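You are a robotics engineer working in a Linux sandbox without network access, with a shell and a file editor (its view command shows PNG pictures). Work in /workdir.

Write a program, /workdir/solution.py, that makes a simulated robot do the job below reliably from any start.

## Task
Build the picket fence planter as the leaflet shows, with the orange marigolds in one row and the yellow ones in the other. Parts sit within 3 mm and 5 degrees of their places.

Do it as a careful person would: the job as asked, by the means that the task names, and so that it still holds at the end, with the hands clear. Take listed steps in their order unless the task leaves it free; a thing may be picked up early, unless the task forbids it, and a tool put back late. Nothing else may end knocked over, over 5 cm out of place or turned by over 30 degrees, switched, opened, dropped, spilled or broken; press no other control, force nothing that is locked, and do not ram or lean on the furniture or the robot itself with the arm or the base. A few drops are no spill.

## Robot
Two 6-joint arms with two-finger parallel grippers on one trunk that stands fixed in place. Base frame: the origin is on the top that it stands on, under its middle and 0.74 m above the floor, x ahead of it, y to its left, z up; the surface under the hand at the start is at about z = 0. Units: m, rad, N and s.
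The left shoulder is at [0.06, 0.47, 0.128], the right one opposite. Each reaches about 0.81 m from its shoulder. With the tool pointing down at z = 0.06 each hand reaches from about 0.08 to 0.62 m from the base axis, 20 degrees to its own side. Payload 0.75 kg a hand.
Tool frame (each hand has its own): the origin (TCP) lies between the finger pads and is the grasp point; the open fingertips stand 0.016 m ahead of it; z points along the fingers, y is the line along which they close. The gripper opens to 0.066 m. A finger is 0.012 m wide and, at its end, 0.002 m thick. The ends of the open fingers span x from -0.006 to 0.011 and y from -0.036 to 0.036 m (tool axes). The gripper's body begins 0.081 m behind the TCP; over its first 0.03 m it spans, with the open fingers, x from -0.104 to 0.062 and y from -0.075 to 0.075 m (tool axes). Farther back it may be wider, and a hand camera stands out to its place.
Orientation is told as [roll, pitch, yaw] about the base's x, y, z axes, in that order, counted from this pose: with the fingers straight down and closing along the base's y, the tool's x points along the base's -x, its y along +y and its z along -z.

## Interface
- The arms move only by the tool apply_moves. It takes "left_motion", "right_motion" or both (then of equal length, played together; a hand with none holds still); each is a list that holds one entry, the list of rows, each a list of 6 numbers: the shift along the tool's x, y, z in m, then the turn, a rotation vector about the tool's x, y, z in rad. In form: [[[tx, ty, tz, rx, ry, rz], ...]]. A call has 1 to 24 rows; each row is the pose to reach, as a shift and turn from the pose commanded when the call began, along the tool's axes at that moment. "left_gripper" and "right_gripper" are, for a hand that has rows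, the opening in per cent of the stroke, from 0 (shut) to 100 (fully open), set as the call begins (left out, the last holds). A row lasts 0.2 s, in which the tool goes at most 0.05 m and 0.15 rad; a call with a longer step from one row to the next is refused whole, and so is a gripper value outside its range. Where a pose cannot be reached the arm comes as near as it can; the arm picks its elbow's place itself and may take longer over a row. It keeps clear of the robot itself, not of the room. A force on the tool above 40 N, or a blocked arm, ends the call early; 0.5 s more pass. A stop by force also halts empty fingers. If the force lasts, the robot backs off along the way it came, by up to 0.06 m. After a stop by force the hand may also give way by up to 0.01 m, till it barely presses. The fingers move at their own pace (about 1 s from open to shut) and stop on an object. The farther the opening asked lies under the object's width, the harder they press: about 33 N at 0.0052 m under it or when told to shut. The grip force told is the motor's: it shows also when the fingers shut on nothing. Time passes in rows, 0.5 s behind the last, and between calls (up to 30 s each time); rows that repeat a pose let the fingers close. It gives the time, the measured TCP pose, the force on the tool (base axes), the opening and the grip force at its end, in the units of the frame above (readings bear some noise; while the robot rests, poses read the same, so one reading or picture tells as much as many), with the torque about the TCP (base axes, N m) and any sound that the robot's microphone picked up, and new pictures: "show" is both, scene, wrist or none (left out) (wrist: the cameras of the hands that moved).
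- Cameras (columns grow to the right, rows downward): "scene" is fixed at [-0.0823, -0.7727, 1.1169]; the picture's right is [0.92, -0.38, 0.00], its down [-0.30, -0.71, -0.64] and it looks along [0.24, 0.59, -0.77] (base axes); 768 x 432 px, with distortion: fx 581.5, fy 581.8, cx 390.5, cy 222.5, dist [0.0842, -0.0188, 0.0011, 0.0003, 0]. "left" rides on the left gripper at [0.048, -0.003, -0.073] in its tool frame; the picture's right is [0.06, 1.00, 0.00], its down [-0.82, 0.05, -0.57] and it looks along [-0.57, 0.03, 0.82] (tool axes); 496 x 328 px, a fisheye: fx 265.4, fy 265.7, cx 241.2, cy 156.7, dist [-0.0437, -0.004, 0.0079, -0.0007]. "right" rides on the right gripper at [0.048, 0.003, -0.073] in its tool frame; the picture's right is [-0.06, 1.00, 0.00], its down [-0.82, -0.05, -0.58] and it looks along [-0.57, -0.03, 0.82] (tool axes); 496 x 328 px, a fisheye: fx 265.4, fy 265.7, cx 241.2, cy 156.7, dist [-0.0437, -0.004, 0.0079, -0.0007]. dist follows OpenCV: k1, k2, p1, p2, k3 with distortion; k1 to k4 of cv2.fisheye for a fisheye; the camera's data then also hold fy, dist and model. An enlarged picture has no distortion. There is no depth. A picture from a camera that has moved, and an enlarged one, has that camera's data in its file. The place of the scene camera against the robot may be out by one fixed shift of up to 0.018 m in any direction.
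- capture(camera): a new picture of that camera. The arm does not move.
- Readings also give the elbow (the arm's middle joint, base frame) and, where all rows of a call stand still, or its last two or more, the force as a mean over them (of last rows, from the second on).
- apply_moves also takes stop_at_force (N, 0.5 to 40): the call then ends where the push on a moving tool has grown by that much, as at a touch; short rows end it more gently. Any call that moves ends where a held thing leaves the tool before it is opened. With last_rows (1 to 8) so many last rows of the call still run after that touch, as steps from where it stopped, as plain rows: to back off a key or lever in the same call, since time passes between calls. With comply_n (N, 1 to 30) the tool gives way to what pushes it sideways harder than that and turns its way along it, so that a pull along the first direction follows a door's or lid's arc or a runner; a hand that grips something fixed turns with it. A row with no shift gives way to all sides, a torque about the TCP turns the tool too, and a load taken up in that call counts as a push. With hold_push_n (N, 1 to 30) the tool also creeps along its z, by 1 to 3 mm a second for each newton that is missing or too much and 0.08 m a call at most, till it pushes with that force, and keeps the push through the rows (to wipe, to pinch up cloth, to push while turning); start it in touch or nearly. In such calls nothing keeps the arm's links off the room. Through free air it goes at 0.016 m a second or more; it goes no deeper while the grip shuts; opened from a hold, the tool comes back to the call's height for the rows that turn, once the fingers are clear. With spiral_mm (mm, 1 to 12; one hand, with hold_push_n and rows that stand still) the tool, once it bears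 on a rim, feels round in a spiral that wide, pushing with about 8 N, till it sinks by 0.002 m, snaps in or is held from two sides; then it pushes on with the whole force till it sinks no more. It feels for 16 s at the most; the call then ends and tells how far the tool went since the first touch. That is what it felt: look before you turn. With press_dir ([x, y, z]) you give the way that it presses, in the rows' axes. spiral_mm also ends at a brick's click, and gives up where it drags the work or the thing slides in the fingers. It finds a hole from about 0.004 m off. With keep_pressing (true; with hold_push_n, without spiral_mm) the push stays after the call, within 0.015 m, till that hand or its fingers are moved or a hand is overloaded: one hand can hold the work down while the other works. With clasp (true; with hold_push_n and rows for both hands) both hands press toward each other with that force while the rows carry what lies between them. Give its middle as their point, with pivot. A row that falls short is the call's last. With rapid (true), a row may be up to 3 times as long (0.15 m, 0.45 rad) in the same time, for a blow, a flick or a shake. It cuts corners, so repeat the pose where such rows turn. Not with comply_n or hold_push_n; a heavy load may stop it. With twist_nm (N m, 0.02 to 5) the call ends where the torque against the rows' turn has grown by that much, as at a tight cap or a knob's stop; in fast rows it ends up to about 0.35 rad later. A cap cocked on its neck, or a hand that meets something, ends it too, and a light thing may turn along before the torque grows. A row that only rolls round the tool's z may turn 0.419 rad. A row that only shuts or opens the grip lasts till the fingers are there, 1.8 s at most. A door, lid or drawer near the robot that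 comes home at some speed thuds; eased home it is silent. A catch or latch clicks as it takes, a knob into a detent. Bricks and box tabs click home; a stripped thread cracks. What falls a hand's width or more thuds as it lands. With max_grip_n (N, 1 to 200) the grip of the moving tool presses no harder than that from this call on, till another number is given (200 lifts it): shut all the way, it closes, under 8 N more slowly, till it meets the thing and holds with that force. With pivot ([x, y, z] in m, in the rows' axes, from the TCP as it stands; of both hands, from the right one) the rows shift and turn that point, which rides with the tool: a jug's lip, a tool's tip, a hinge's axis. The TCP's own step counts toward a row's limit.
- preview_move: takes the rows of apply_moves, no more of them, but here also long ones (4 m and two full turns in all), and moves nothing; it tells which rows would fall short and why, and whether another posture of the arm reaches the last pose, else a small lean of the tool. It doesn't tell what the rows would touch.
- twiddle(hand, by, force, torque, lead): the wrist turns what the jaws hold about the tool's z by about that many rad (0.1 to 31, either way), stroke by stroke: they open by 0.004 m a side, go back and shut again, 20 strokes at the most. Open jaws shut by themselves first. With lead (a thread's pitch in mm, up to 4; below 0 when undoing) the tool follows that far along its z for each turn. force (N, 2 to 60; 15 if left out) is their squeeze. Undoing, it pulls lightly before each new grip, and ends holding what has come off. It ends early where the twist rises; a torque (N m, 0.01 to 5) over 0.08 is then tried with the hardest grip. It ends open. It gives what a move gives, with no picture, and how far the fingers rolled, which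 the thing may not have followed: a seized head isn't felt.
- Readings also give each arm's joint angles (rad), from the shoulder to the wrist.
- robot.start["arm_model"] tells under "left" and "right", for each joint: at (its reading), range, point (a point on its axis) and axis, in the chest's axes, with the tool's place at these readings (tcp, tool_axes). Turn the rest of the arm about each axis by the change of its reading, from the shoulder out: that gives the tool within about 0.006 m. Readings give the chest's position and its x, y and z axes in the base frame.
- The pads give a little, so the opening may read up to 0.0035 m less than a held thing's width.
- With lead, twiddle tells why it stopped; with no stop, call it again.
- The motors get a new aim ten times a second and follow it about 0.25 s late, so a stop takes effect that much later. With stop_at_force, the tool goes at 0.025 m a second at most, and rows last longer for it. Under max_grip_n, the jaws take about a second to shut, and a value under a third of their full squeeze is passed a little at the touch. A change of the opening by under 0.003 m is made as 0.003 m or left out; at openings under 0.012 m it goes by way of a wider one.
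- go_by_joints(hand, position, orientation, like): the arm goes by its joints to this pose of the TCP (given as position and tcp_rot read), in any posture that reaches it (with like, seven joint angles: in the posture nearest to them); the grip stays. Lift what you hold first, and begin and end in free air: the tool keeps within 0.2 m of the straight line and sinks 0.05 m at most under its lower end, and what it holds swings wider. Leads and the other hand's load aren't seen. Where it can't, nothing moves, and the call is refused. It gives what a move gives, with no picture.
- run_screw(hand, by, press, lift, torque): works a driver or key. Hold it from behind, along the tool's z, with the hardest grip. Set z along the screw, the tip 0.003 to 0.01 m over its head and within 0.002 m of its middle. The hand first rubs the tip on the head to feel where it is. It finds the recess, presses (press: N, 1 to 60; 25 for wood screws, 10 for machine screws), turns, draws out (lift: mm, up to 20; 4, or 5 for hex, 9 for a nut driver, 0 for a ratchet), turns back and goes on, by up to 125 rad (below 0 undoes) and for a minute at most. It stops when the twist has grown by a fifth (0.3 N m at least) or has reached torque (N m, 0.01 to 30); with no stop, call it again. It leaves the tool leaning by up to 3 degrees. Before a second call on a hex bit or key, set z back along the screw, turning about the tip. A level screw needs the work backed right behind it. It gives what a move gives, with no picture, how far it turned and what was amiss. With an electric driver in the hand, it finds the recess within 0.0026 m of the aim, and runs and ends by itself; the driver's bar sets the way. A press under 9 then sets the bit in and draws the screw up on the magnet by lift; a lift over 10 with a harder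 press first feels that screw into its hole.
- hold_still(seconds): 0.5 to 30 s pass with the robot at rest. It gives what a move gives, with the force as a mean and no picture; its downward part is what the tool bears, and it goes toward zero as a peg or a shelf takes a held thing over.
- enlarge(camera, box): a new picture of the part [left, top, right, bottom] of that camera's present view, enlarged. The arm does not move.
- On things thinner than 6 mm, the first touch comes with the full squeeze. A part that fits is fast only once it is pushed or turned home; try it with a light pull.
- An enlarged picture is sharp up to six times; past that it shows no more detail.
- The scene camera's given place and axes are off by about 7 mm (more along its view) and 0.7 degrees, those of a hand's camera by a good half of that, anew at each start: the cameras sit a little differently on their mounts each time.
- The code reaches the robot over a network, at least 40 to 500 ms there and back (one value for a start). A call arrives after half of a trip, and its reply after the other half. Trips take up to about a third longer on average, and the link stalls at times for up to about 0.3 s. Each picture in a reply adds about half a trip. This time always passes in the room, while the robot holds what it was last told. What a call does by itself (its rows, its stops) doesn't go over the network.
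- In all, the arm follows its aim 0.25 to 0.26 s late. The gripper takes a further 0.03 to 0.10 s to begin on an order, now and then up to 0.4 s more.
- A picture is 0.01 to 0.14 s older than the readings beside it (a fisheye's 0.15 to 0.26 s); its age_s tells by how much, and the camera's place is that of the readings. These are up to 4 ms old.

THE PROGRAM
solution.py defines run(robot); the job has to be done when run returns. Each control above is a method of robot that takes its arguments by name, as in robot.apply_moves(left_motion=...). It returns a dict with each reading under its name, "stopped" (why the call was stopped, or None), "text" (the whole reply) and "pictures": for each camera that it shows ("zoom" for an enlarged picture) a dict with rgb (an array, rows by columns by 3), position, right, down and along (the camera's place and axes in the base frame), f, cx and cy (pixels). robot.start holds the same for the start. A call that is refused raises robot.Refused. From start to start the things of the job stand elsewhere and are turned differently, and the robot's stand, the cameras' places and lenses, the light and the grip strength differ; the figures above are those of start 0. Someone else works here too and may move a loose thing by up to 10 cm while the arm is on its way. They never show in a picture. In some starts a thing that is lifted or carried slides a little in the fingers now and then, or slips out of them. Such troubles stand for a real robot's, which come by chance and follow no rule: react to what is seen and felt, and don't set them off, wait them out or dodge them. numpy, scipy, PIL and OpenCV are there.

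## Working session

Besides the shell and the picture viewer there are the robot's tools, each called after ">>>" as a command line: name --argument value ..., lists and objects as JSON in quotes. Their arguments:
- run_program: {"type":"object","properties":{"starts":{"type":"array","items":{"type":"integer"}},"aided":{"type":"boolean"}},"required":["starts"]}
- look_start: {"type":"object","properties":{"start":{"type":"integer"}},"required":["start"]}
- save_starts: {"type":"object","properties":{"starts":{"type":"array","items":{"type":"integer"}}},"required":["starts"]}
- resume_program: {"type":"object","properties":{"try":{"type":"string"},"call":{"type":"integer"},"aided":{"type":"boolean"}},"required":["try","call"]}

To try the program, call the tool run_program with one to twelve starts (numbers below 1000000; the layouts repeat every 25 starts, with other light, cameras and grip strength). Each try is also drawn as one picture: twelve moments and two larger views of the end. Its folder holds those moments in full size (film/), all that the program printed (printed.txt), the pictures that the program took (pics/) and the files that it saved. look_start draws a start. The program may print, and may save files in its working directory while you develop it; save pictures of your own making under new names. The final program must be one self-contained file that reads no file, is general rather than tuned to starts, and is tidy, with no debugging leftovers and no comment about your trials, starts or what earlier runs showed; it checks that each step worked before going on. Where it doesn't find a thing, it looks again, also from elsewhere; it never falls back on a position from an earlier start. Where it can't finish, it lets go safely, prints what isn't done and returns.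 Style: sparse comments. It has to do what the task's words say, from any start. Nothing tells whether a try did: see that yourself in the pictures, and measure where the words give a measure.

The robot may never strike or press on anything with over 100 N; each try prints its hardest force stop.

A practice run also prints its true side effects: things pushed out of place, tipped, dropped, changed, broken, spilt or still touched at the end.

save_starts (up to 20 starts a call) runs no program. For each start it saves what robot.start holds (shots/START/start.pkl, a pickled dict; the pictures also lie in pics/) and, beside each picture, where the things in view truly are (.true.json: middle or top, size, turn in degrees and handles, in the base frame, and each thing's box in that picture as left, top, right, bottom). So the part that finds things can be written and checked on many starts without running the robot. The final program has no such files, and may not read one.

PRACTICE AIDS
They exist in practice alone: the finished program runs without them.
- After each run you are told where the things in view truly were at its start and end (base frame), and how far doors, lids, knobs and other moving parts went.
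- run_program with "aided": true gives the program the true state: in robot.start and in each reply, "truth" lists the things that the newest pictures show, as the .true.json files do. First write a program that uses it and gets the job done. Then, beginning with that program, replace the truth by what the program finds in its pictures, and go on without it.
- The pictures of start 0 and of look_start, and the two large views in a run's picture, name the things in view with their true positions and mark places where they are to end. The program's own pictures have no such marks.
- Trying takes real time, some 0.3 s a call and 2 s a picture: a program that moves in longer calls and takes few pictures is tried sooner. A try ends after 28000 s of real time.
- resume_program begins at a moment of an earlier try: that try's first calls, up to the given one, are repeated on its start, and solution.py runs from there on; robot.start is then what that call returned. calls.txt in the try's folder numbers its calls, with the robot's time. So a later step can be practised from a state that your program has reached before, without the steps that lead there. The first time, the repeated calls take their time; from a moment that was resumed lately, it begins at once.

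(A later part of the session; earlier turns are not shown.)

>>> run_program --starts '[132,133,134,135,136,137,138,139,140,141,142,143]'

```text
start 132: the program ran to its end; ended at 1545 s after 888 calls; force stops 0; side effects: none; picture: runs/030_start132/film.png
truly, at the start (base frame, m): planter base middle [0.461, -0.051, 0.035], turned -122.0 degrees; stem block middle [0.296, -0.096, 0.018], turned -96.0 degrees; long fence panel middle [0.247, 0.281, 0.043], turned -123.0 degrees; long fence panel middle [0.294, 0.25, 0.043], turned -123.0 degrees; short fence panel middle [0.459, -0.357, 0.043], turned -84.0 degrees; short fence panel middle [0.515, -0.351, 0.043], turned -84.0 degrees; plastic marigold middle [0.17, -0.089, 0.012], turned 122.0 degrees; plastic marigold middle [0.287, 0.029, 0.01], turned -93.0 degrees; plastic marigold middle [0.215, 0.079, 0.011], turned -130.0 degrees; plastic marigold middle [0.52, -0.214, 0.01], turned -79.0 degrees; plastic marigold middle [0.178, -0.357, 0.011], turned 52.0 degrees; plastic marigold middle [0.116, -0.201, 0.011], turned 64.0 degrees; flower stand middle [0.35, -0.22, 0.02], turned 3.0 degrees; flower stand middle [0.307, 0.123, 0.02], turned -4.0 degrees; long panel holder middle [0.27, 0.265, 0.01], turned -123.0 degrees; short panel holder middle [0.487, -0.354, 0.01], turned -84.0 degrees
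truly, at the end (base frame, m): planter base middle [0.462, -0.049, 0.035], turned -123.0 degrees; stem block middle [0.462, -0.048, 0.03], turned -123.0 degrees; long fence panel middle [0.428, -0.026, 0.047], turned -123.0 degrees; long fence panel middle [0.498, -0.071, 0.047], turned -123.0 degrees; short fence panel middle [0.51, 0.024, 0.047], turned 147.0 degrees; short fence panel middle [0.415, -0.122, 0.047], turned 147.0 degrees; plastic marigold middle [0.482, 0.011, 0.067], turned -33.0 degrees; plastic marigold middle [0.44, -0.112, 0.082], turned 42.0 degrees; plastic marigold middle [0.429, -0.071, 0.067], turned 146.0 degrees; plastic marigold middle [0.468, -0.07, 0.082], turned -124.0 degrees; plastic marigold middle [0.456, -0.029, 0.067], turned 95.0 degrees; plastic marigold middle [0.495, -0.028, 0.082], turned 65.0 degrees; long panel holder middle [0.273, 0.264, 0.01], turned -123.0 degrees; short panel holder middle [0.493, -0.354, 0.01], turned -84.0 degrees; flower stand middle [0.35, -0.22, 0.02], turned 3.0 degrees; flower stand middle [0.307, 0.123, 0.02], turned -4.0 degrees

start 133: the program ran to its end; ended at 1410 s after 819 calls; force stops 0; side effects: none; picture: runs/030_start133/film.png
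truly, at the start (base frame, m): planter base middle [0.426, -0.001, 0.035], turned 155.0 degrees; stem block middle [0.225, -0.012, 0.018], turned 133.0 degrees; long fence panel middle [0.301, 0.335, 0.043], turned -92.0 degrees; long fence panel middle [0.357, 0.332, 0.043], turned -92.0 degrees; short fence panel middle [0.356, -0.292, 0.043], turned -104.0 degrees; short fence panel middle [0.411, -0.306, 0.043], turned -104.0 degrees; plastic marigold middle [0.142, 0.21, 0.011], turned 122.0 degrees; plastic marigold middle [0.497, 0.385, 0.01], turned 21.0 degrees; plastic marigold middle [0.466, 0.161, 0.011], turned 103.0 degrees; plastic marigold middle [0.21, -0.356, 0.01], turned 13.0 degrees; plastic marigold middle [0.43, -0.152, 0.011], turned 12.0 degrees; plastic marigold middle [0.221, -0.223, 0.01], turned 70.0 degrees; flower stand middle [0.295, -0.165, 0.02], turned 0.0 degrees; flower stand middle [0.295, 0.165, 0.02], turned 0.0 degrees; short panel holder middle [0.383, -0.299, 0.01], turned -104.0 degrees; long panel holder middle [0.329, 0.333, 0.01], turned -92.0 degrees
truly, at the end (base frame, m): planter base middle [0.429, -0.003, 0.035], turned 155.0 degrees; stem block middle [0.428, -0.004, 0.03], turned 155.0 degrees; long fence panel middle [0.411, -0.041, 0.047], turned 155.0 degrees; long fence panel middle [0.447, 0.035, 0.047], turned -25.0 degrees; short fence panel middle [0.35, 0.034, 0.047], turned 65.0 degrees; short fence panel middle [0.508, -0.04, 0.047], turned -116.0 degrees; plastic marigold middle [0.412, -0.013, 0.067], turned 108.0 degrees; plastic marigold middle [0.444, 0.007, 0.082], turned 8.0 degrees; plastic marigold middle [0.363, 0.009, 0.067], turned 65.0 degrees; plastic marigold middle [0.404, 0.028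, 0.082], turned 77.0 degrees; plastic marigold middle [0.452, -0.036, 0.067], turned -169.0 degrees; plastic marigold middle [0.489, -0.014, 0.082], turned 135.0 degrees; long panel holder middle [0.331, 0.333, 0.01], turned -92.0 degrees; short panel holder middle [0.386, -0.3, 0.01], turned -105.0 degrees; flower stand middle [0.295, 0.165, 0.02], turned 0.0 degrees; flower stand middle [0.295, -0.165, 0.02], turned 0.0 degrees

start 134: the program ran to its end; ended at 1615 s after 869 calls; force stops 0; side effects: none; picture: runs/030_start134/film.png
truly, at the start (base frame, m): planter base middle [0.347, 0.012, 0.035], turned -89.0 degrees; stem block middle [0.223, -0.003, 0.018], turned -71.0 degrees; long fence panel middle [0.411, 0.358, 0.043], turned -114.0 degrees; long fence panel middle [0.462, 0.335, 0.043], turned -114.0 degrees; short fence panel middle [0.444, -0.298, 0.043], turned -89.0 degrees; short fence panel middle [0.5, -0.297, 0.043], turned -89.0 degrees; plastic marigold middle [0.269, 0.169, 0.091], turned 44.0 degrees; plastic marigold middle [0.472, -0.018, 0.011], turned -152.0 degrees; plastic marigold middle [0.225, 0.302, 0.011], turned 80.0 degrees; plastic marigold middle [0.287, -0.364, 0.011], turned 127.0 degrees; plastic marigold middle [0.305, -0.258, 0.011], turned -104.0 degrees; plastic marigold middle [0.476, -0.136, 0.011], turned -165.0 degrees; flower stand middle [0.285, 0.171, 0.02], turned 7.0 degrees; flower stand middle [0.295, -0.165, 0.02], turned 0.0 degrees; short panel holder middle [0.472, -0.298, 0.01], turned -89.0 degrees; long panel holder middle [0.436, 0.346, 0.01], turned -114.0 degrees
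truly, at the end (base frame, m): planter base middle [0.349, 0.011, 0.035], turned -89.0 degrees; stem block middle [0.348, 0.011, 0.03], turned 91.0 degrees; long fence panel middle [0.307, 0.01, 0.047], turned 91.0 degrees; long fence panel middle [0.39, 0.011, 0.047], turned -89.0 degrees; short fence panel middle [0.347, 0.098, 0.047], turned 1.0 degrees; short fence panel middle [0.349, -0.076, 0.047], turned 1.0 degrees; plastic marigold middle [0.329, -0.026, 0.067], turned -163.0 degrees; plastic marigold middle [0.366, 0.046, 0.082], turned -16.0 degrees; plastic marigold middle [0.332, 0.021, 0.067], turned 42.0 degrees; plastic marigold middle [0.368, -0.054, 0.082], turned -155.0 degrees; plastic marigold middle [0.332, 0.074, 0.067], turned 91.0 degrees; plastic marigold middle [0.363, -0.002, 0.082], turned 91.0 degrees; long panel holder middle [0.435, 0.346, 0.01], turned -114.0 degrees; short panel holder middle [0.477, -0.298, 0.01], turned -89.0 degrees; flower stand middle [0.285, 0.171, 0.02], turned 7.0 degrees; flower stand middle [0.295, -0.165, 0.02], turned 0.0 degrees
Setback: the short panel is not seen in the hand

start 135: the program ran to its end; ended at 1555 s after 809 calls; force stops 0; side effects: none; picture: runs/030_start135/film.png
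truly, at the start (base frame, m): planter base middle [0.435, -0.122, 0.035], turned 155.0 degrees; stem block middle [0.258, -0.097, 0.018], turned 81.0 degrees; long fence panel middle [0.322, 0.21, 0.043], turned -90.0 degrees; long fence panel middle [0.378, 0.21, 0.043], turned -90.0 degrees; short fence panel middle [0.3, -0.42, 0.043], turned -77.0 degrees; short fence panel middle [0.355, -0.407, 0.043], turned -77.0 degrees; plastic marigold middle [0.133, -0.222, 0.011], turned -79.0 degrees; plastic marigold middle [0.21, 0.214, 0.01], turned 179.0 degrees; plastic marigold middle [0.609, 0.235, 0.011], turned -68.0 degrees; plastic marigold middle [0.105, -0.124, 0.011], turned -114.0 degrees; plastic marigold middle [0.198, -0.353, 0.011], turned -97.0 degrees; plastic marigold middle [0.471, -0.332, 0.011], turned 178.0 degrees; flower stand middle [0.295, 0.065, 0.02], turned 0.0 degrees; flower stand middle [0.295, -0.265, 0.02], turned 0.0 degrees; long panel holder middle [0.35, 0.21, 0.01], turned -90.0 degrees; short panel holder middle [0.327, -0.414, 0.01], turned -77.0 degrees
truly, at the end (base frame, m): planter base middle [0.435, -0.119, 0.035], turned 155.0 degrees; stem block middle [0.436, -0.119, 0.03], turned -25.0 degrees; long fence panel middle [0.418, -0.157, 0.047], turned 155.0 degrees; long fence panel middle [0.453, -0.082, 0.047], turned -25.0 degrees; short fence panel middle [0.515, -0.156, 0.047], turned 65.0 degrees; short fence panel middle [0.356, -0.082, 0.047], turned 66.0 degrees; plastic marigold middle [0.417, -0.128, 0.067], turned 127.0 degrees; plastic marigold middle [0.458, -0.109, 0.082], turned -27.0 degrees; plastic marigold middle [0.373, -0.111, 0.067], turned 95.0 degrees; plastic marigold middle [0.502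, -0.132, 0.082], turned 133.0 degrees; plastic marigold middle [0.462, -0.15, 0.067], turned 154.0 degrees; plastic marigold middle [0.408, -0.085, 0.082], turned 65.0 degrees; short panel holder middle [0.331, -0.413, 0.01], turned -78.0 degrees; flower stand middle [0.295, -0.265, 0.02], turned 0.0 degrees; long panel holder middle [0.349, 0.21, 0.01], turned -90.0 degrees

start 136: the program ran to its end; ended at 1726 s after 921 calls; force stops 0; side effects: none; picture: runs/030_start136/film.png
truly, at the start (base frame, m): planter base middle [0.35, 0.0, 0.035], turned -90.0 degrees; stem block middle [0.199, -0.029, 0.018], turned -135.0 degrees; long fence panel middle [0.284, 0.293, 0.043], turned -74.0 degrees; long fence panel middle [0.338, 0.309, 0.043], turned -74.0 degrees; short fence panel middle [0.321, -0.327, 0.043], turned -78.0 degrees; short fence panel middle [0.376, -0.316, 0.043], turned -78.0 degrees; plastic marigold middle [0.14, 0.278, 0.011], turned -19.0 degrees; plastic marigold middle [0.208, 0.126, 0.01], turned 65.0 degrees; plastic marigold middle [0.474, 0.13, 0.011], turned -115.0 degrees; plastic marigold middle [0.238, -0.314, 0.01], turned -167.0 degrees; plastic marigold middle [0.114, -0.203, 0.011], turned 11.0 degrees; plastic marigold middle [0.482, -0.115, 0.011], turned -32.0 degrees; flower stand middle [0.295, -0.165, 0.02], turned 0.0 degrees; flower stand middle [0.295, 0.165, 0.02], turned 0.0 degrees; long panel holder middle [0.311, 0.301, 0.01], turned -74.0 degrees; leaflet middle [0.648, 0.009, 0.133], turned -89.0 degrees
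truly, at the end (base frame, m): planter base middle [0.425, 0.008, 0.035], turned -90.0 degrees; stem block middle [0.426, 0.008, 0.03], turned -90.0 degrees; long fence panel middle [0.467, 0.009, 0.047], turned -90.0 degrees; long fence panel middle [0.384, 0.008, 0.047], turned -90.0 degrees; short fence panel middle [0.425, 0.095, 0.047], turned -180.0 degrees; short fence panel middle [0.425, -0.078, 0.047], turned -180.0 degrees; plastic marigold middle [0.41, 0.018, 0.067], turned 90.0 degrees; plastic marigold middle [0.443, 0.042, 0.082], turned 0.0 degrees; plastic marigold middle [0.41, -0.028, 0.067], turned 107.0 degrees; plastic marigold middle [0.443, -0.057, 0.082], turned -148.0 degrees; plastic marigold middle [0.41, 0.071, 0.067], turned 127.0 degrees; plastic marigold middle [0.443, -0.007, 0.082], turned 92.0 degrees; short panel holder middle [0.353, -0.32, 0.01], turned -78.0 degrees; long panel holder middle [0.309, 0.301, 0.01], turned -74.0 degrees; flower stand middle [0.295, 0.165, 0.02], turned 0.0 degrees; flower stand middle [0.295, -0.165, 0.02], turned 0.0 degrees
Setback: the two cameras do not agree on where the base and the stem block are

start 137: the program ran to its end; ended at 1550 s after 870 calls; force stops 0; side effects: none; picture: runs/030_start137/film.png
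truly, at the start (base frame, m): planter base middle [0.4, -0.15, 0.035], turned -90.0 degrees; stem block middle [0.28, -0.136, 0.018], turned -92.0 degrees; long fence panel middle [0.424, 0.2, 0.043], turned -85.0 degrees; long fence panel middle [0.48, 0.205, 0.043], turned -85.0 degrees; short fence panel middle [0.308, -0.468, 0.043], turned -96.0 degrees; short fence panel middle [0.364, -0.474, 0.043], turned -96.0 degrees; plastic marigold middle [0.227, 0.095, 0.012], turned 116.0 degrees; plastic marigold middle [0.498, -0.1, 0.016], turned 67.0 degrees; plastic marigold middle [0.514, 0.014, 0.011], turned 70.0 degrees; plastic marigold middle [0.147, -0.181, 0.011], turned -158.0 degrees; plastic marigold middle [0.533, -0.427, 0.011], turned 89.0 degrees; plastic marigold middle [0.372, -0.266, 0.01], turned 108.0 degrees; flower stand middle [0.345, 0.015, 0.02], turned 0.0 degrees; flower stand middle [0.337, -0.318, 0.02], turned -1.0 degrees; long panel holder middle [0.452, 0.203, 0.01], turned -85.0 degrees; short panel holder middle [0.336, -0.471, 0.01], turned -96.0 degrees
truly, at the end (base frame, m): planter base middle [0.4, -0.15, 0.035], turned -90.0 degrees; stem block middle [0.4, -0.15, 0.03], turned 90.0 degrees; long fence panel middle [0.443, -0.15, 0.047], turned -90.0 degrees; long fence panel middle [0.359, -0.15, 0.047], turned -90.0 degrees; short fence panel middle [0.401, -0.237, 0.047], turned 180.0 degrees; short fence panel middle [0.401, -0.063, 0.047], turned 180.0 degrees; plastic marigold middle [0.385, -0.187, 0.067], turned 54.0 degrees; plastic marigold middle [0.418, -0.16, 0.082], turned 161.0 degrees; plastic marigold middle [0.381, -0.139, 0.067], turned 62.0 degrees; plastic marigold middle [0.417, -0.215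, 0.082], turned 75.0 degrees; plastic marigold middle [0.384, -0.088, 0.067], turned 81.0 degrees; plastic marigold middle [0.416, -0.115, 0.082], turned -163.0 degrees; short panel holder middle [0.337, -0.471, 0.01], turned -96.0 degrees; flower stand middle [0.337, -0.318, 0.02], turned -1.0 degrees; long panel holder middle [0.452, 0.203, 0.01], turned -86.0 degrees

start 138: the program ran to its end; ended at 1482 s after 835 calls; force stops 0; side effects: none; picture: runs/030_start138/film.png
truly, at the start (base frame, m): planter base middle [0.313, -0.065, 0.035], turned -90.0 degrees; stem block middle [0.191, -0.032, 0.018], turned -101.0 degrees; long fence panel middle [0.28, 0.258, 0.043], turned -90.0 degrees; long fence panel middle [0.336, 0.259, 0.043], turned -90.0 degrees; short fence panel middle [0.212, -0.307, 0.043], turned -107.0 degrees; short fence panel middle [0.265, -0.323, 0.043], turned -107.0 degrees; plastic marigold middle [0.435, 0.152, 0.011], turned -140.0 degrees; plastic marigold middle [0.172, 0.326, 0.011], turned 7.0 degrees; plastic marigold middle [0.033, 0.11, 0.011], turned 83.0 degrees; plastic marigold middle [0.171, -0.159, 0.01], turned -51.0 degrees; plastic marigold middle [0.098, -0.092, 0.011], turned 172.0 degrees; plastic marigold middle [0.407, -0.087, 0.018], turned 109.0 degrees; long panel holder middle [0.308, 0.259, 0.01], turned -90.0 degrees; flower stand middle [0.245, -0.215, 0.02], turned 0.0 degrees; flower stand middle [0.245, 0.115, 0.02], turned 0.0 degrees; short panel holder middle [0.239, -0.315, 0.01], turned -107.0 degrees
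truly, at the end (base frame, m): planter base middle [0.314, -0.064, 0.035], turned -90.0 degrees; stem block middle [0.315, -0.064, 0.03], turned 90.0 degrees; long fence panel middle [0.356, -0.065, 0.047], turned -90.0 degrees; long fence panel middle [0.273, -0.064, 0.047], turned -90.0 degrees; short fence panel middle [0.314, -0.151, 0.047], turned 180.0 degrees; short fence panel middle [0.314, 0.023, 0.047], turned 0.0 degrees; plastic marigold middle [0.299, 0.0, 0.067], turned 34.0 degrees; plastic marigold middle [0.331, -0.124, 0.082], turned 71.0 degrees; plastic marigold middle [0.299, -0.101, 0.067], turned 100.0 degrees; plastic marigold middle [0.331, -0.03, 0.082], turned 77.0 degrees; plastic marigold middle [0.299, -0.05, 0.067], turned 114.0 degrees; plastic marigold middle [0.333, -0.079, 0.082], turned 166.0 degrees; short panel holder middle [0.243, -0.316, 0.01], turned -107.0 degrees; long panel holder middle [0.31, 0.258, 0.01], turned -90.0 degrees; flower stand middle [0.245, -0.215, 0.02], turned 0.0 degrees; stock carton middle [0.62, -0.57, 0.055], turned -93.0 degrees

start 139: the program ran to its end; ended at 1778 s after 1033 calls; force stops 0; side effects: none; picture: runs/030_start139/film.png
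truly, at the start (base frame, m): planter base middle [0.404, -0.039, 0.035], turned -153.0 degrees; stem block middle [0.203, -0.006, 0.018], turned -90.0 degrees; long fence panel middle [0.387, 0.292, 0.043], turned -103.0 degrees; long fence panel middle [0.442, 0.28, 0.043], turned -103.0 degrees; short fence panel middle [0.352, -0.304, 0.043], turned -85.0 degrees; short fence panel middle [0.407, -0.299, 0.043], turned -85.0 degrees; plastic marigold middle [0.097, -0.151, 0.011], turned -80.0 degrees; plastic marigold middle [0.27, 0.188, 0.01], turned 131.0 degrees; plastic marigold middle [0.408, 0.151, 0.011], turned 38.0 degrees; plastic marigold middle [0.221, -0.337, 0.01], turned -44.0 degrees; plastic marigold middle [0.128, -0.278, 0.012], turned -102.0 degrees; plastic marigold middle [0.376, -0.18, 0.011], turned -103.0 degrees; flower stand middle [0.311, 0.111, 0.02], turned 0.0 degrees; flower stand middle [0.295, -0.215, 0.02], turned 0.0 degrees; short panel holder middle [0.379, -0.301, 0.01], turned -85.0 degrees; long panel holder middle [0.415, 0.286, 0.01], turned -103.0 degrees
truly, at the end (base frame, m): planter base middle [0.41, -0.037, 0.035], turned -153.0 degrees; stem block middle [0.41, -0.036, 0.03], turned 27.0 degrees; long fence panel middle [0.39, 0.0, 0.047], turned 27.0 degrees; long fence panel middle [0.429, -0.074, 0.047], turned -153.0 degrees; short fence panel middle [0.487, 0.003, 0.047], turned 117.0 degrees; short fence panel middle [0.333, -0.076, 0.047], turned 117.0 degrees; plastic marigold middle [0.46, 0.007, 0.067], turned 66.0 degrees; plastic marigold middle [0.36, -0.081, 0.082], turned 20.0 degrees; plastic marigold middle [0.371, -0.038, 0.067], turned 10.0 degrees; plastic marigold middle [0.404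, -0.058, 0.082], turned -174.0 degrees; plastic marigold middle [0.415, -0.015, 0.067], turned 76.0 degrees; plastic marigold middle [0.448, -0.035, 0.082], turned 171.0 degrees; short panel holder middle [0.378, -0.302, 0.01], turned -85.0 degrees; long panel holder middle [0.413, 0.286, 0.01], turned -103.0 degrees; flower stand middle [0.295, -0.215, 0.02], turned 0.0 degrees; stock carton middle [0.67, -0.57, 0.055], turned -93.0 degrees
Setback: the long panel does not go in

start 140: the program ran to its end; ended at 1536 s after 935 calls; force stops 0; side effects: none; picture: runs/030_start140/film.png
truly, at the start (base frame, m): planter base middle [0.423, -0.162, 0.035], turned -3.0 degrees; stem block middle [0.228, -0.149, 0.018], turned 85.0 degrees; long fence panel middle [0.428, 0.23, 0.043], turned -98.0 degrees; long fence panel middle [0.484, 0.222, 0.043], turned -98.0 degrees; short fence panel middle [0.356, -0.379, 0.043], turned -102.0 degrees; short fence panel middle [0.411, -0.39, 0.043], turned -102.0 degrees; plastic marigold middle [0.339, 0.189, 0.012], turned -179.0 degrees; plastic marigold middle [0.459, -0.014, 0.011], turned 169.0 degrees; plastic marigold middle [0.376, 0.002, 0.011], turned -39.0 degrees; plastic marigold middle [0.053, -0.184, 0.01], turned 0.0 degrees; plastic marigold middle [0.238, -0.357, 0.011], turned -102.0 degrees; plastic marigold middle [0.243, -0.45, 0.01], turned -158.0 degrees; flower stand middle [0.295, 0.065, 0.02], turned 0.0 degrees; long panel holder middle [0.456, 0.226, 0.01], turned -98.0 degrees; flower stand middle [0.295, -0.265, 0.02], turned 0.0 degrees; leaflet middle [0.647, -0.058, 0.133], turned -88.0 degrees
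truly, at the end (base frame, m): planter base middle [0.424, -0.161, 0.035], turned -4.0 degrees; stem block middle [0.425, -0.161, 0.03], turned -3.0 degrees; long fence panel middle [0.422, -0.202, 0.047], turned 176.0 degrees; long fence panel middle [0.427, -0.118, 0.047], turned 176.0 degrees; short fence panel middle [0.338, -0.155, 0.047], turned -94.0 degrees; short fence panel middle [0.512, -0.166, 0.047], turned 86.0 degrees; plastic marigold middle [0.44, -0.146, 0.067], turned 26.0 degrees; plastic marigold middle [0.459, -0.179, 0.082], turned -166.0 degrees; plastic marigold middle [0.39, -0.143, 0.067], turned 67.0 degrees; plastic marigold middle [0.364, -0.174, 0.082], turned 95.0 degrees; plastic marigold middle [0.49, -0.149, 0.067], turned -130.0 degrees; plastic marigold middle [0.414, -0.177, 0.082], turned -150.0 degrees; short panel holder middle [0.384, -0.384, 0.01], turned -102.0 degrees; flower stand middle [0.295, -0.265, 0.02], turned 0.0 degrees; long panel holder middle [0.456, 0.226, 0.01], turned -98.0 degrees
Setback: the right arm stopped: out of reach
Setback: the right arm stopped: out of reach
Setback: the right arm stopped: out of reach
Setback: the right arm stopped: out of reach
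Setback: the right arm stopped: out of reach
Setback: the right arm stopped: out of reach
Setback: the right arm stopped: out of reach
Setback: the right arm stopped: out of reach
Setback: the right arm stopped: out of reach
Setback: the right arm stopped: out of reach
Setback: the right arm stopped: out of reach
Setback: the right arm stopped: out of reach
Setback: the right arm stopped: out of reach
Setback: the right arm stopped: out of reach
Setback: the right arm stopped: out of reach
Setback: the right arm stopped: out of reach
Setback: the right arm stopped: out of reach
Setback: the right arm stopped: out of reach
Setback: the right arm stopped: out of reach
Setback: the right arm stopped: out of reach
Setback: the right arm stopped: out of reach

start 141: the program ran to its end; ended at 1564 s after 859 calls; force stops 0; side effects: none; picture: runs/030_start141/film.png
truly, at the start (base frame, m): planter base middle [0.384, -0.107, 0.035], turned 97.0 degrees; stem block middle [0.243, -0.123, 0.018], turned -95.0 degrees; long fence panel middle [0.335, 0.193, 0.043], turned -94.0 degrees; long fence panel middle [0.39, 0.189, 0.043], turned -94.0 degrees; short fence panel middle [0.251, -0.376, 0.043], turned -59.0 degrees; short fence panel middle [0.3, -0.348, 0.043], turned -59.0 degrees; plastic marigold middle [0.101, 0.158, 0.011], turned 104.0 degrees; plastic marigold middle [0.5, 0.116, 0.01], turned -21.0 degrees; plastic marigold middle [0.504, 0.17, 0.011], turned -110.0 degrees; plastic marigold middle [0.446, -0.344, 0.01], turned -4.0 degrees; plastic marigold middle [0.108, -0.082, 0.011], turned -48.0 degrees; plastic marigold middle [0.327, -0.53, 0.01], turned -147.0 degrees; flower stand middle [0.295, 0.065, 0.02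], turned 0.0 degrees; long panel holder middle [0.362, 0.191, 0.01], turned -94.0 degrees; flower stand middle [0.295, -0.265, 0.02], turned 0.0 degrees; short panel holder middle [0.276, -0.362, 0.01], turned -59.0 degrees
truly, at the end (base frame, m): planter base middle [0.384, -0.109, 0.035], turned 97.0 degrees; stem block middle [0.384, -0.109, 0.03], turned 97.0 degrees; long fence panel middle [0.343, -0.114, 0.047], turned -83.0 degrees; long fence panel middle [0.426, -0.104, 0.047], turned -83.0 degrees; short fence panel middle [0.374, -0.022, 0.047], turned 7.0 degrees; short fence panel middle [0.394, -0.195, 0.047], turned 7.0 degrees; plastic marigold middle [0.358, -0.051, 0.067], turned 7.0 degrees; plastic marigold middle [0.398, -0.072, 0.082], turned -83.0 degrees; plastic marigold middle [0.367, -0.097, 0.067], turned -50.0 degrees; plastic marigold middle [0.411, -0.171, 0.082], turned 170.0 degrees; plastic marigold middle [0.373, -0.146, 0.067], turned 97.0 degrees; plastic marigold middle [0.404, -0.121, 0.082], turned 135.0 degrees; short panel holder middle [0.28, -0.36, 0.01], turned -60.0 degrees; flower stand middle [0.295, -0.265, 0.02], turned 0.0 degrees; long panel holder middle [0.365, 0.191, 0.01], turned -95.0 degrees
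Setback: the yellow marigold is not where it was

start 142: the program ran to its end; ended at 1651 s after 945 calls; force stops 0; side effects: none; picture: runs/030_start142/film.png
truly, at the start (base frame, m): planter base middle [0.44, -0.046, 0.035], turned -134.0 degrees; stem block middle [0.273, -0.036, 0.018], turned 84.0 degrees; long fence panel middle [0.434, 0.26, 0.043], turned -60.0 degrees; long fence panel middle [0.483, 0.288, 0.043], turned -60.0 degrees; short fence panel middle [0.372, -0.33, 0.043], turned -90.0 degrees; short fence panel middle [0.428, -0.33, 0.043], turned -90.0 degrees; plastic marigold middle [0.162, -0.073, 0.011], turned -169.0 degrees; plastic marigold middle [0.317, 0.191, 0.011], turned -119.0 degrees; plastic marigold middle [0.328, 0.314, 0.011], turned -86.0 degrees; plastic marigold middle [0.268, -0.31, 0.01], turned -161.0 degrees; plastic marigold middle [0.58, -0.313, 0.011], turned -111.0 degrees; plastic marigold middle [0.177, -0.297, 0.01], turned -141.0 degrees; flower stand middle [0.345, -0.215, 0.02], turned 0.0 degrees; flower stand middle [0.345, 0.115, 0.02], turned 0.0 degrees; short panel holder middle [0.4, -0.33, 0.01], turned -90.0 degrees; long panel holder middle [0.458, 0.274, 0.01], turned -60.0 degrees
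truly, at the end (base frame, m): planter base middle [0.443, -0.043, 0.035], turned -134.0 degrees; stem block middle [0.444, -0.044, 0.03], turned 46.0 degrees; long fence panel middle [0.474, -0.073, 0.047], turned -134.0 degrees; long fence panel middle [0.413, -0.015, 0.047], turned -134.0 degrees; short fence panel middle [0.504, 0.019, 0.047], turned -44.0 degrees; short fence panel middle [0.383, -0.105, 0.047], turned 136.0 degrees; plastic marigold middle [0.477, 0.013, 0.067], turned 78.0 degrees; plastic marigold middle [0.48, -0.03, 0.082], turned 63.0 degrees; plastic marigold middle [0.443, -0.023, 0.067], turned 88.0 degrees; plastic marigold middle [0.415, -0.099, 0.082], turned 119.0 degrees; plastic marigold middle [0.408, -0.059, 0.067], turned 44.0 degrees; plastic marigold middle [0.45, -0.063, 0.082], turned -129.0 degrees; short panel holder middle [0.404, -0.329, 0.01], turned -89.0 degrees; flower stand middle [0.345, -0.215, 0.02], turned 0.0 degrees; long panel holder middle [0.459, 0.274, 0.01], turned -60.0 degrees

start 143: the program ran to its end; ended at 1956 s after 968 calls; force stops 0; side effects: none; picture: runs/030_start143/film.png
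truly, at the start (base frame, m): planter base middle [0.436, -0.074, 0.035], turned 174.0 degrees; stem block middle [0.234, -0.038, 0.018], turned -74.0 degrees; long fence panel middle [0.455, 0.261, 0.043], turned -80.0 degrees; long fence panel middle [0.51, 0.271, 0.043], turned -80.0 degrees; short fence panel middle [0.372, -0.33, 0.043], turned -90.0 degrees; short fence panel middle [0.428, -0.33, 0.043], turned -90.0 degrees; plastic marigold middle [0.458, 0.074, 0.011], turned -84.0 degrees; plastic marigold middle [0.179, 0.148, 0.011], turned 36.0 degrees; plastic marigold middle [0.334, 0.281, 0.011], turned -118.0 degrees; plastic marigold middle [0.194, -0.276, 0.01], turned -76.0 degrees; plastic marigold middle [0.462, -0.261, 0.011], turned -90.0 degrees; plastic marigold middle [0.466, -0.455, 0.011], turned -65.0 degrees; flower stand middle [0.345, 0.115, 0.02], turned 0.0 degrees; flower stand middle [0.345, -0.215, 0.02], turned 0.0 degrees; short panel holder middle [0.4, -0.33, 0.01], turned -90.0 degrees; long panel holder middle [0.482, 0.266, 0.01], turned -80.0 degrees
truly, at the end (base frame, m): planter base middle [0.443, -0.073, 0.035], turned 173.0 degrees; stem block middle [0.444, -0.072, 0.03], turned 173.0 degrees; long fence panel middle [0.437, -0.114, 0.047], turned 173.0 degrees; long fence panel middle [0.448, -0.032, 0.047], turned -7.0 degrees; short fence panel middle [0.529, -0.084, 0.047], turned -97.0 degrees; short fence panel middle [0.357, -0.062, 0.047], turned 83.0 degrees; plastic marigold middle [0.428, -0.086, 0.067], turned 76.0 degrees; plastic marigold middle [0.456, -0.057, 0.082], turned -22.0 degrees; plastic marigold middle [0.382, -0.081, 0.067], turned 13.0 degrees; plastic marigold middle [0.406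, -0.049, 0.082], turned 45.0 degrees; plastic marigold middle [0.481, -0.094, 0.067], turned -160.0 degrees; plastic marigold middle [0.505, -0.063, 0.082], turned 158.0 degrees; short panel holder middle [0.403, -0.33, 0.01], turned -90.0 degrees; flower stand middle [0.345, -0.215, 0.02], turned 0.0 degrees; long panel holder middle [0.483, 0.266, 0.01], turned -80.0 degrees; flower stand middle [0.345, 0.115, 0.02], turned 0.0 degrees
Setback: the long panel does not go in
Setback: the orange marigold does not go in
```

```bash
cd /workdir && grep -n "TROUBLE\|!!" runs/030_start140/dbg.txt | head -30; cat lg.sh dev/lg.sh 2>/dev/null; cat mk.sh
```

```text
543:1124 c674 !! None ['right hand out of reach, approached as far as the arm can: row 1 (row 1: the arm would meet the other arm; short by 0.009 m and 0.017 rad)']
544:1124 c674 TROUBLE the right arm stopped: out of reach ['park', 'reach', 'travel', 'follow', 'play']
545:1125 c675 !! None ['right hand out of reach, approached as far as the arm can: row 1 (row 1: the arm would meet the other arm; short by 0.011 m and 0.035 rad)']
546:1125 c675 TROUBLE the right arm stopped: out of reach ['park', 'reach', 'travel', 'follow', 'play']
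547:1126 c676 !! None ['right hand out of reach, approached as far as the arm can: row 1 (row 1: the arm would meet the other arm; short by 0.011 m and 0.035 rad)']
548:1126 c676 TROUBLE the right arm stopped: out of reach ['park', 'reach', 'travel', 'follow', 'play']
549:1128 c677 !! None ['right hand out of reach, approached as far as the arm can: row 1 (row 1: the arm would meet the other arm; short by 0.01 m and 0.035 rad)']
550:1128 c677 TROUBLE the right arm stopped: out of reach ['park', 'reach', 'travel', 'follow', 'play']
551:1129 c678 !! None ['right hand out of reach, approached as far as the arm can: row 1 (row 1: the arm would meet the other arm; short by 0.011 m and 0.035 rad)']
552:1129 c678 TROUBLE the right arm stopped: out of reach ['park', 'reach', 'travel', 'follow', 'play']
553:1130 c679 !! None ['right hand out of reach, approached as far as the arm can: row 1 (row 1: the arm would meet the other arm; short by 0.01 m and 0.035 rad)']
554:1130 c679 TROUBLE the right arm stopped: out of reach ['park', 'reach', 'travel', 'follow', 'play']
555:1131 c680 !! None ['right hand out of reach, approached as far as the arm can: row 1 (row 1: the arm would meet the other arm; short by 0.01 m and 0.035 rad)']
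556:1131 c680 TROUBLE the right arm stopped: out of reach ['park', 'reach', 'travel', 'follow', 'play']
557:1132 c681 !! None ['right hand out of reach, approached as far as the arm can: row 1 (row 1: the arm would meet the other arm; short by 0.011 m and 0.035 rad)']
558:1132 c681 TROUBLE the right arm stopped: out of reach ['park', 'reach', 'travel', 'follow', 'play']
559:1133 c682 !! None ['right hand out of reach, approached as far as the arm can: row 1 (row 1: the arm would meet the other arm; short by 0.01 m and 0.035 rad)']
560:1133 c682 TROUBLE the right arm stopped: out of reach ['park', 'reach', 'travel', 'follow', 'play']
561:1134 c683 !! None ['right hand out of reach, approached as far as the arm can: row 1 (row 1: the arm would meet the other arm; short by 0.011 m and 0.035 rad)']
562:1134 c683 TROUBLE the right arm stopped: out of reach ['park', 'reach', 'travel', 'follow', 'play']
563:1135 c684 !! None ['right hand out of reach, approached as far as the arm can: row 1 (row 1: the arm would meet the other arm; short by 0.011 m and 0.035 rad)']
564:1135 c684 TROUBLE the right arm stopped: out of reach ['park', 'reach', 'travel', 'follow', 'play']
565:1136 c685 !! None ['right hand out of reach, approached as far as the arm can: row 1 (row 1: the arm would meet the other arm; short by 0.01 m and 0.035 rad)']
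566:1136 c685 TROUBLE the right arm stopped: out of reach ['park', 'reach', 'travel', 'follow', 'play']
567:1138 c686 !! None ['right hand out of reach, approached as far as the arm can: row 1 (row 1: the arm would meet the other arm; short by 0.011 m and 0.035 rad)']
568:1138 c686 TROUBLE the right arm stopped: out of reach ['park', 'reach', 'travel', 'follow', 'play']
569:1138 c687 !! None ['right hand out of reach, approached as far as the arm can: row 1 (row 1: the arm would meet the other arm; short by 0.011 m and 0.035 rad)']
570:1138 c687 TROUBLE the right arm stopped: out of reach ['park', 'reach', 'travel', 'follow', 'play']
571:1140 c688 !! None ['right hand out of reach, approached as far as the arm can: row 1 (row 1: the arm would meet the other arm; short by 0.011 m and 0.035 rad)']
572:1140 c688 TROUBLE the right arm stopped: out of reach ['park', 'reach', 'travel', 'follow', 'play']
#!/bin/sh
# lg.sh run start from to [all]
if [ -n "$5" ]; then P='^$'; else P='steer\|  mark'; fi
awk -v a=$3 -v b=$4 '$1>=a && $1<=b' /workdir/runs/$1_start$2/dbg.txt | grep -v "$P" | sed 's/ marigold//; s/  */ /g; s/\[ /[/g; s/cpu 0\.[0-9]//' | cut -c1-170
#!/bin/sh
# mk.sh final | mk.sh <mode>
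cd /workdir
if [ "$1" = final ]; then cat src/*.py > solution.py; else (cat src/*.py dev/hooks.py; echo "MODE='$1'"; [ -n "$2" ] && cat $2) > solution.py; fi
python -c "import ast;ast.parse(open('/workdir/solution.py').read())" && wc -l solution.py
```

```bash
cd /workdir && cat src/d_arm.py
```

```text
# ---------------------------------------------------------------- arms

class Trouble(Exception):
    """A step did not go as planned."""


class Arm:
    """One arm. Its readings are taken to true poses by a mounting, joint offsets and a camera mount."""
    SPREAD = np.r_[[8 * MM] * 3, [0.012] * 3, [0.012] * 3, [0.06] * 3, [6 * MM] * 3, [0.02] * 3]
    TRIM = vec(0, -6, 8, 0, -14, 0) * 1e-3
    LEAD = vec(0, -20, 0, 0, 0, 0) * 1e-3
    STIFFNESS = vec(90, 140)
    EAGER = vec(0.3, 5, 2.5, 0.3, 0.3, 0.3)

    def __init__(self, call, start, name):
        self.call, self.name = call, name
        self.side = 1 if name == "left" else -1
        self.chain = Chain(start["arm_model"][name], np.round(start["chest position"], 3))
        self.load = self.grip = self.haven = None
        self.read(start)
        self.command = pose(self.reading[:3, 3], DOWN)
        self.trim, self.adrift, self.setbacks = self.TRIM, False, 0
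        self.friction = np.array([(1.5, 18, 9, 1.5, 2.5, 1.5), (1.5, 11, 7, 1.5, 2.5, 1.5)]) * 1e-3
        view = View(start["pictures"][name])
        self.cast, self.lens = view.table_colour(), view
        self.told_mount = inv(self.reading) @ view.told
        self.eye = shifted(self.told_mount, -2.6 * MM * EX)
        self.calibrate(np.zeros(18))

    def read(self, reply):
        turn = Rotation.from_euler("xyz", reply[self.name + "_tcp_rot"]).as_matrix()
        self.reading = pose(reply[self.name + "_position"], turn @ DOWN)
        self.gap, self.joints = reply[self.name + "_finger_gap"], list(reply[self.name + "_joint angles"])
        self.q = self.chain.inverse(self.reading)
        elbow, wrist, _ = self.chain.links(self.q)
        torques = cross(np.array(reply[self.name + "_wrist_force"]), wrist - [self.chain.shoulder, elbow])
        self.windup = np.r_[0, torques @ heading(self.q[0] + PI / 2) / self.STIFFNESS, 0, 0, 0]

    def calibrate(self, errors):
        self.errors, self.offsets = errors, errors[6:12]
        self.stand = pose(self.chain.shoulder) @ twist(errors[:6]) @ pose(-self.chain.shoulder)
        self.mount = self.told_mount @ twist(errors[12:])
        self.to_tool = self.mount @ inv(self.eye)
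        self.undo = inv(self.stand), inv(self.to_tool)

    def tool(self, q):
        return self.stand @ self.chain.forward(q + self.offsets) @ self.to_tool

    @property
    def pose(self):
        return self.tool(self.q)

    def limbs(self, q):
        """Poses of the foot, the upper arm, the forearm and the tool."""
        elbow, wrist, flange = self.chain.links(q + self.offsets)
        shoulder, across = self.chain.shoulder, heading(q[0] + PI / 2)
        limbs = [flat(*shoulder[:2], 0), pose(shoulder, frame(elbow - shoulder, across)),
                 pose(elbow, frame(wrist - elbow, across)), flange @ self.to_tool]
        return [self.stand @ limb for limb in limbs]

    def bodies(self):
        return list(zip((ARM_FOOT, UPPER_ARM, FOREARM, hand_shape(round(self.gap / MM))), self.limbs(self.q)))

    def ease(self, q):
        """How far a posture is from the joint limits and from the singular ones."""
        low, high = self.chain.limits.T
        return min((q - low).min(), (high - q).min(), q[2] - self.chain.crook - 0.3, q[4] - 0.22,
                   5 * (self.chain.overhang(q) - 0.08))

    def solve(self, T, ease=0.06):
        q = self.chain.inverse(self.undo[0] @ T @ self.undo[1]) - self.offsets
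        return q if self.ease(q) > ease else None

    def play(self, postures, **options):
        poses = [self.chain.forward(q) for q in postures]
        for first in range(0, len(poses), 24):
            batch = poses[first:first + 24]
            rows = [untwist(inv(self.command) @ T).tolist() for T in batch]
            reply = self.call("apply_moves", **{self.name + "_motion": [rows]}, **options)
            self.command = batch[-1]
            if reply["stopped"] or "out of reach" in reply["text"]:
                self.command, self.adrift = self.reading, True
                raise Trouble(f"the {self.name} arm stopped: {reply['stopped'] or 'out of reach'}")

    def follow(self, corners, pace=1.0, rest=0):
        postures = [self.chain.inverse(self.command)]
        for corner in corners:
            count, longest = 1, 1
            while longest >= 1:
                count = int(np.ceil(count * longest))
                line = np.linspace(postures[-1], corner, count + 1)
                poses = [self.chain.forward(q) for q in line]
                steps = np.array([untwist(inv(a) @ b) for a, b in zip(poses, poses[1:])])
                longest = max(norm(steps[:, :3], axis=1).max() / 0.045, norm(steps[:, 3:], axis=1).max() / 0.14,
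                              np.abs(line[1] - line[0]).max() / 0.2) / pace
            postures += list(line[1:])
        self.play(postures[1:] + postures[-1:] * rest)

    def travel(self, route):
        """Follows a route; a rising shoulder lags, so it is given a lead."""
        aims = [self.q + self.trim] + [q + self.TRIM for q in route]
        leads = [self.LEAD * (b[1] < a[1]) for a, b in zip([self.q] + route, route)]
        self.trim, self.haven = self.TRIM, None
        self.follow([q + lead for k, lead in enumerate(leads) for q in aims[k:k + 2]], 0.75 if self.load else 1.0, rest=1)
        self.haven = self.pose

    def realign(self):
        """After a stop the commanded pose is not known; a move to a stated pose sets it again."""
        angles = Rotation.from_matrix(self.command[:3, :3] @ DOWN).as_euler("xyz")
        reply = self.call("go_by_joints", hand=self.name, position=self.command[:3, 3].tolist(),
                          orientation=angles.tolist(), like=self.joints)
        self.adrift = bool(reply["stopped"])

    def steer(self, T, free=True):
        """A short move that leans against the joints' friction, which it learns in free air."""
        goal, before = self.solve(T, ease=0.0), self.q
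        if goal is None:
            raise Trouble(f"the {self.name} arm cannot reach on")
        aim = goal + self.trim + np.clip((goal - before) * self.EAGER, -self.friction[0], self.friction[1])
        self.follow([aim], 0.3, int(norm(T[:3, 3] - self.pose[:3, 3]) > 8 * MM))
        most = 0.008 if free else 0.004
        self.trim = np.clip(self.trim + np.clip(0.5 * (aim - self.q - self.windup - self.trim), -most, most), -0.06, 0.06)
        for joint in (1, 2) * free:
            way = np.sign(goal[joint] - before[joint])
            excess = np.clip(way * self.windup[joint], 0.003, 0.03) - self.friction[int(way > 0), joint]
            if excess > 0 or way * (self.q - before)[joint] > 0.005:
                self.friction[int(way > 0), joint] += 0.25 * excess

    @property
    def presses(self):
        return self.windup[1] > 0.055

    def miss(self, T, points):
        return place(self.pose, points) - place(T, points)

    def settle(self, T, points=(FINGERTIP * EZ,), within=1.0 * MM, tries=6, free=True):
        for _ in range(tries):
            if norm(self.miss(T, points) * (1, 1, 0.4), axis=1).max() < within:
                break
            self.steer(T, free)

    def glide(self, T, step=12 * MM, start=None, free=True):
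        start = self.pose if start is None else start
        count = int(np.ceil(norm(T[:3, 3] - start[:3, 3]) / step))
        for k in range(count):
            self.steer(blend(start, T, (k + 1) / count), free)

    def approach(self, T):
        self.settle(backed(T, 30 * MM), within=1.5 * MM, tries=3)
        self.glide(T, 10 * MM, backed(T, 30 * MM))
        self.settle(T, tries=4)
        self.relax()

    def withdraw(self, T):
        self.haven = T
        self.glide(T, free=False)

    def relax(self):
        self.follow([self.q + self.trim])

    def jaws(self, opening, force=200):
        options = {self.name + "_gripper": float(np.clip(100 * opening / STROKE, 0, 100)), "max_grip_n": force}
        self.play([self.chain.inverse(self.command)] * (1 if opening else 3), **options)

    def holds(self, grip):
        return 0.7 * grip.width - 2.2 * MM < self.gap < 1.2 * grip.width + 2 * MM

    def picture(self, points=None):
        """The whole view, or the part of it that holds the points."""
        if points is not None:
            pixels = self.lens.project(place(inv(self.pose @ self.eye), points))
            half = np.clip(np.ptp(pixels, axis=0).max() / 2 + 14, 45, self.lens.size[1] / 2)
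            middle = np.clip((pixels.min(axis=0) + pixels.max(axis=0)) / 2, half, self.lens.size - half)
            box = [int(v) for v in (*(middle - half), *(middle + half))]
            return View(self.call("enlarge", camera=self.name, box=box)["pictures"]["zoom"], self.cast)
        return View(self.call("capture", camera=self.name)["pictures"][self.name], self.cast)
```

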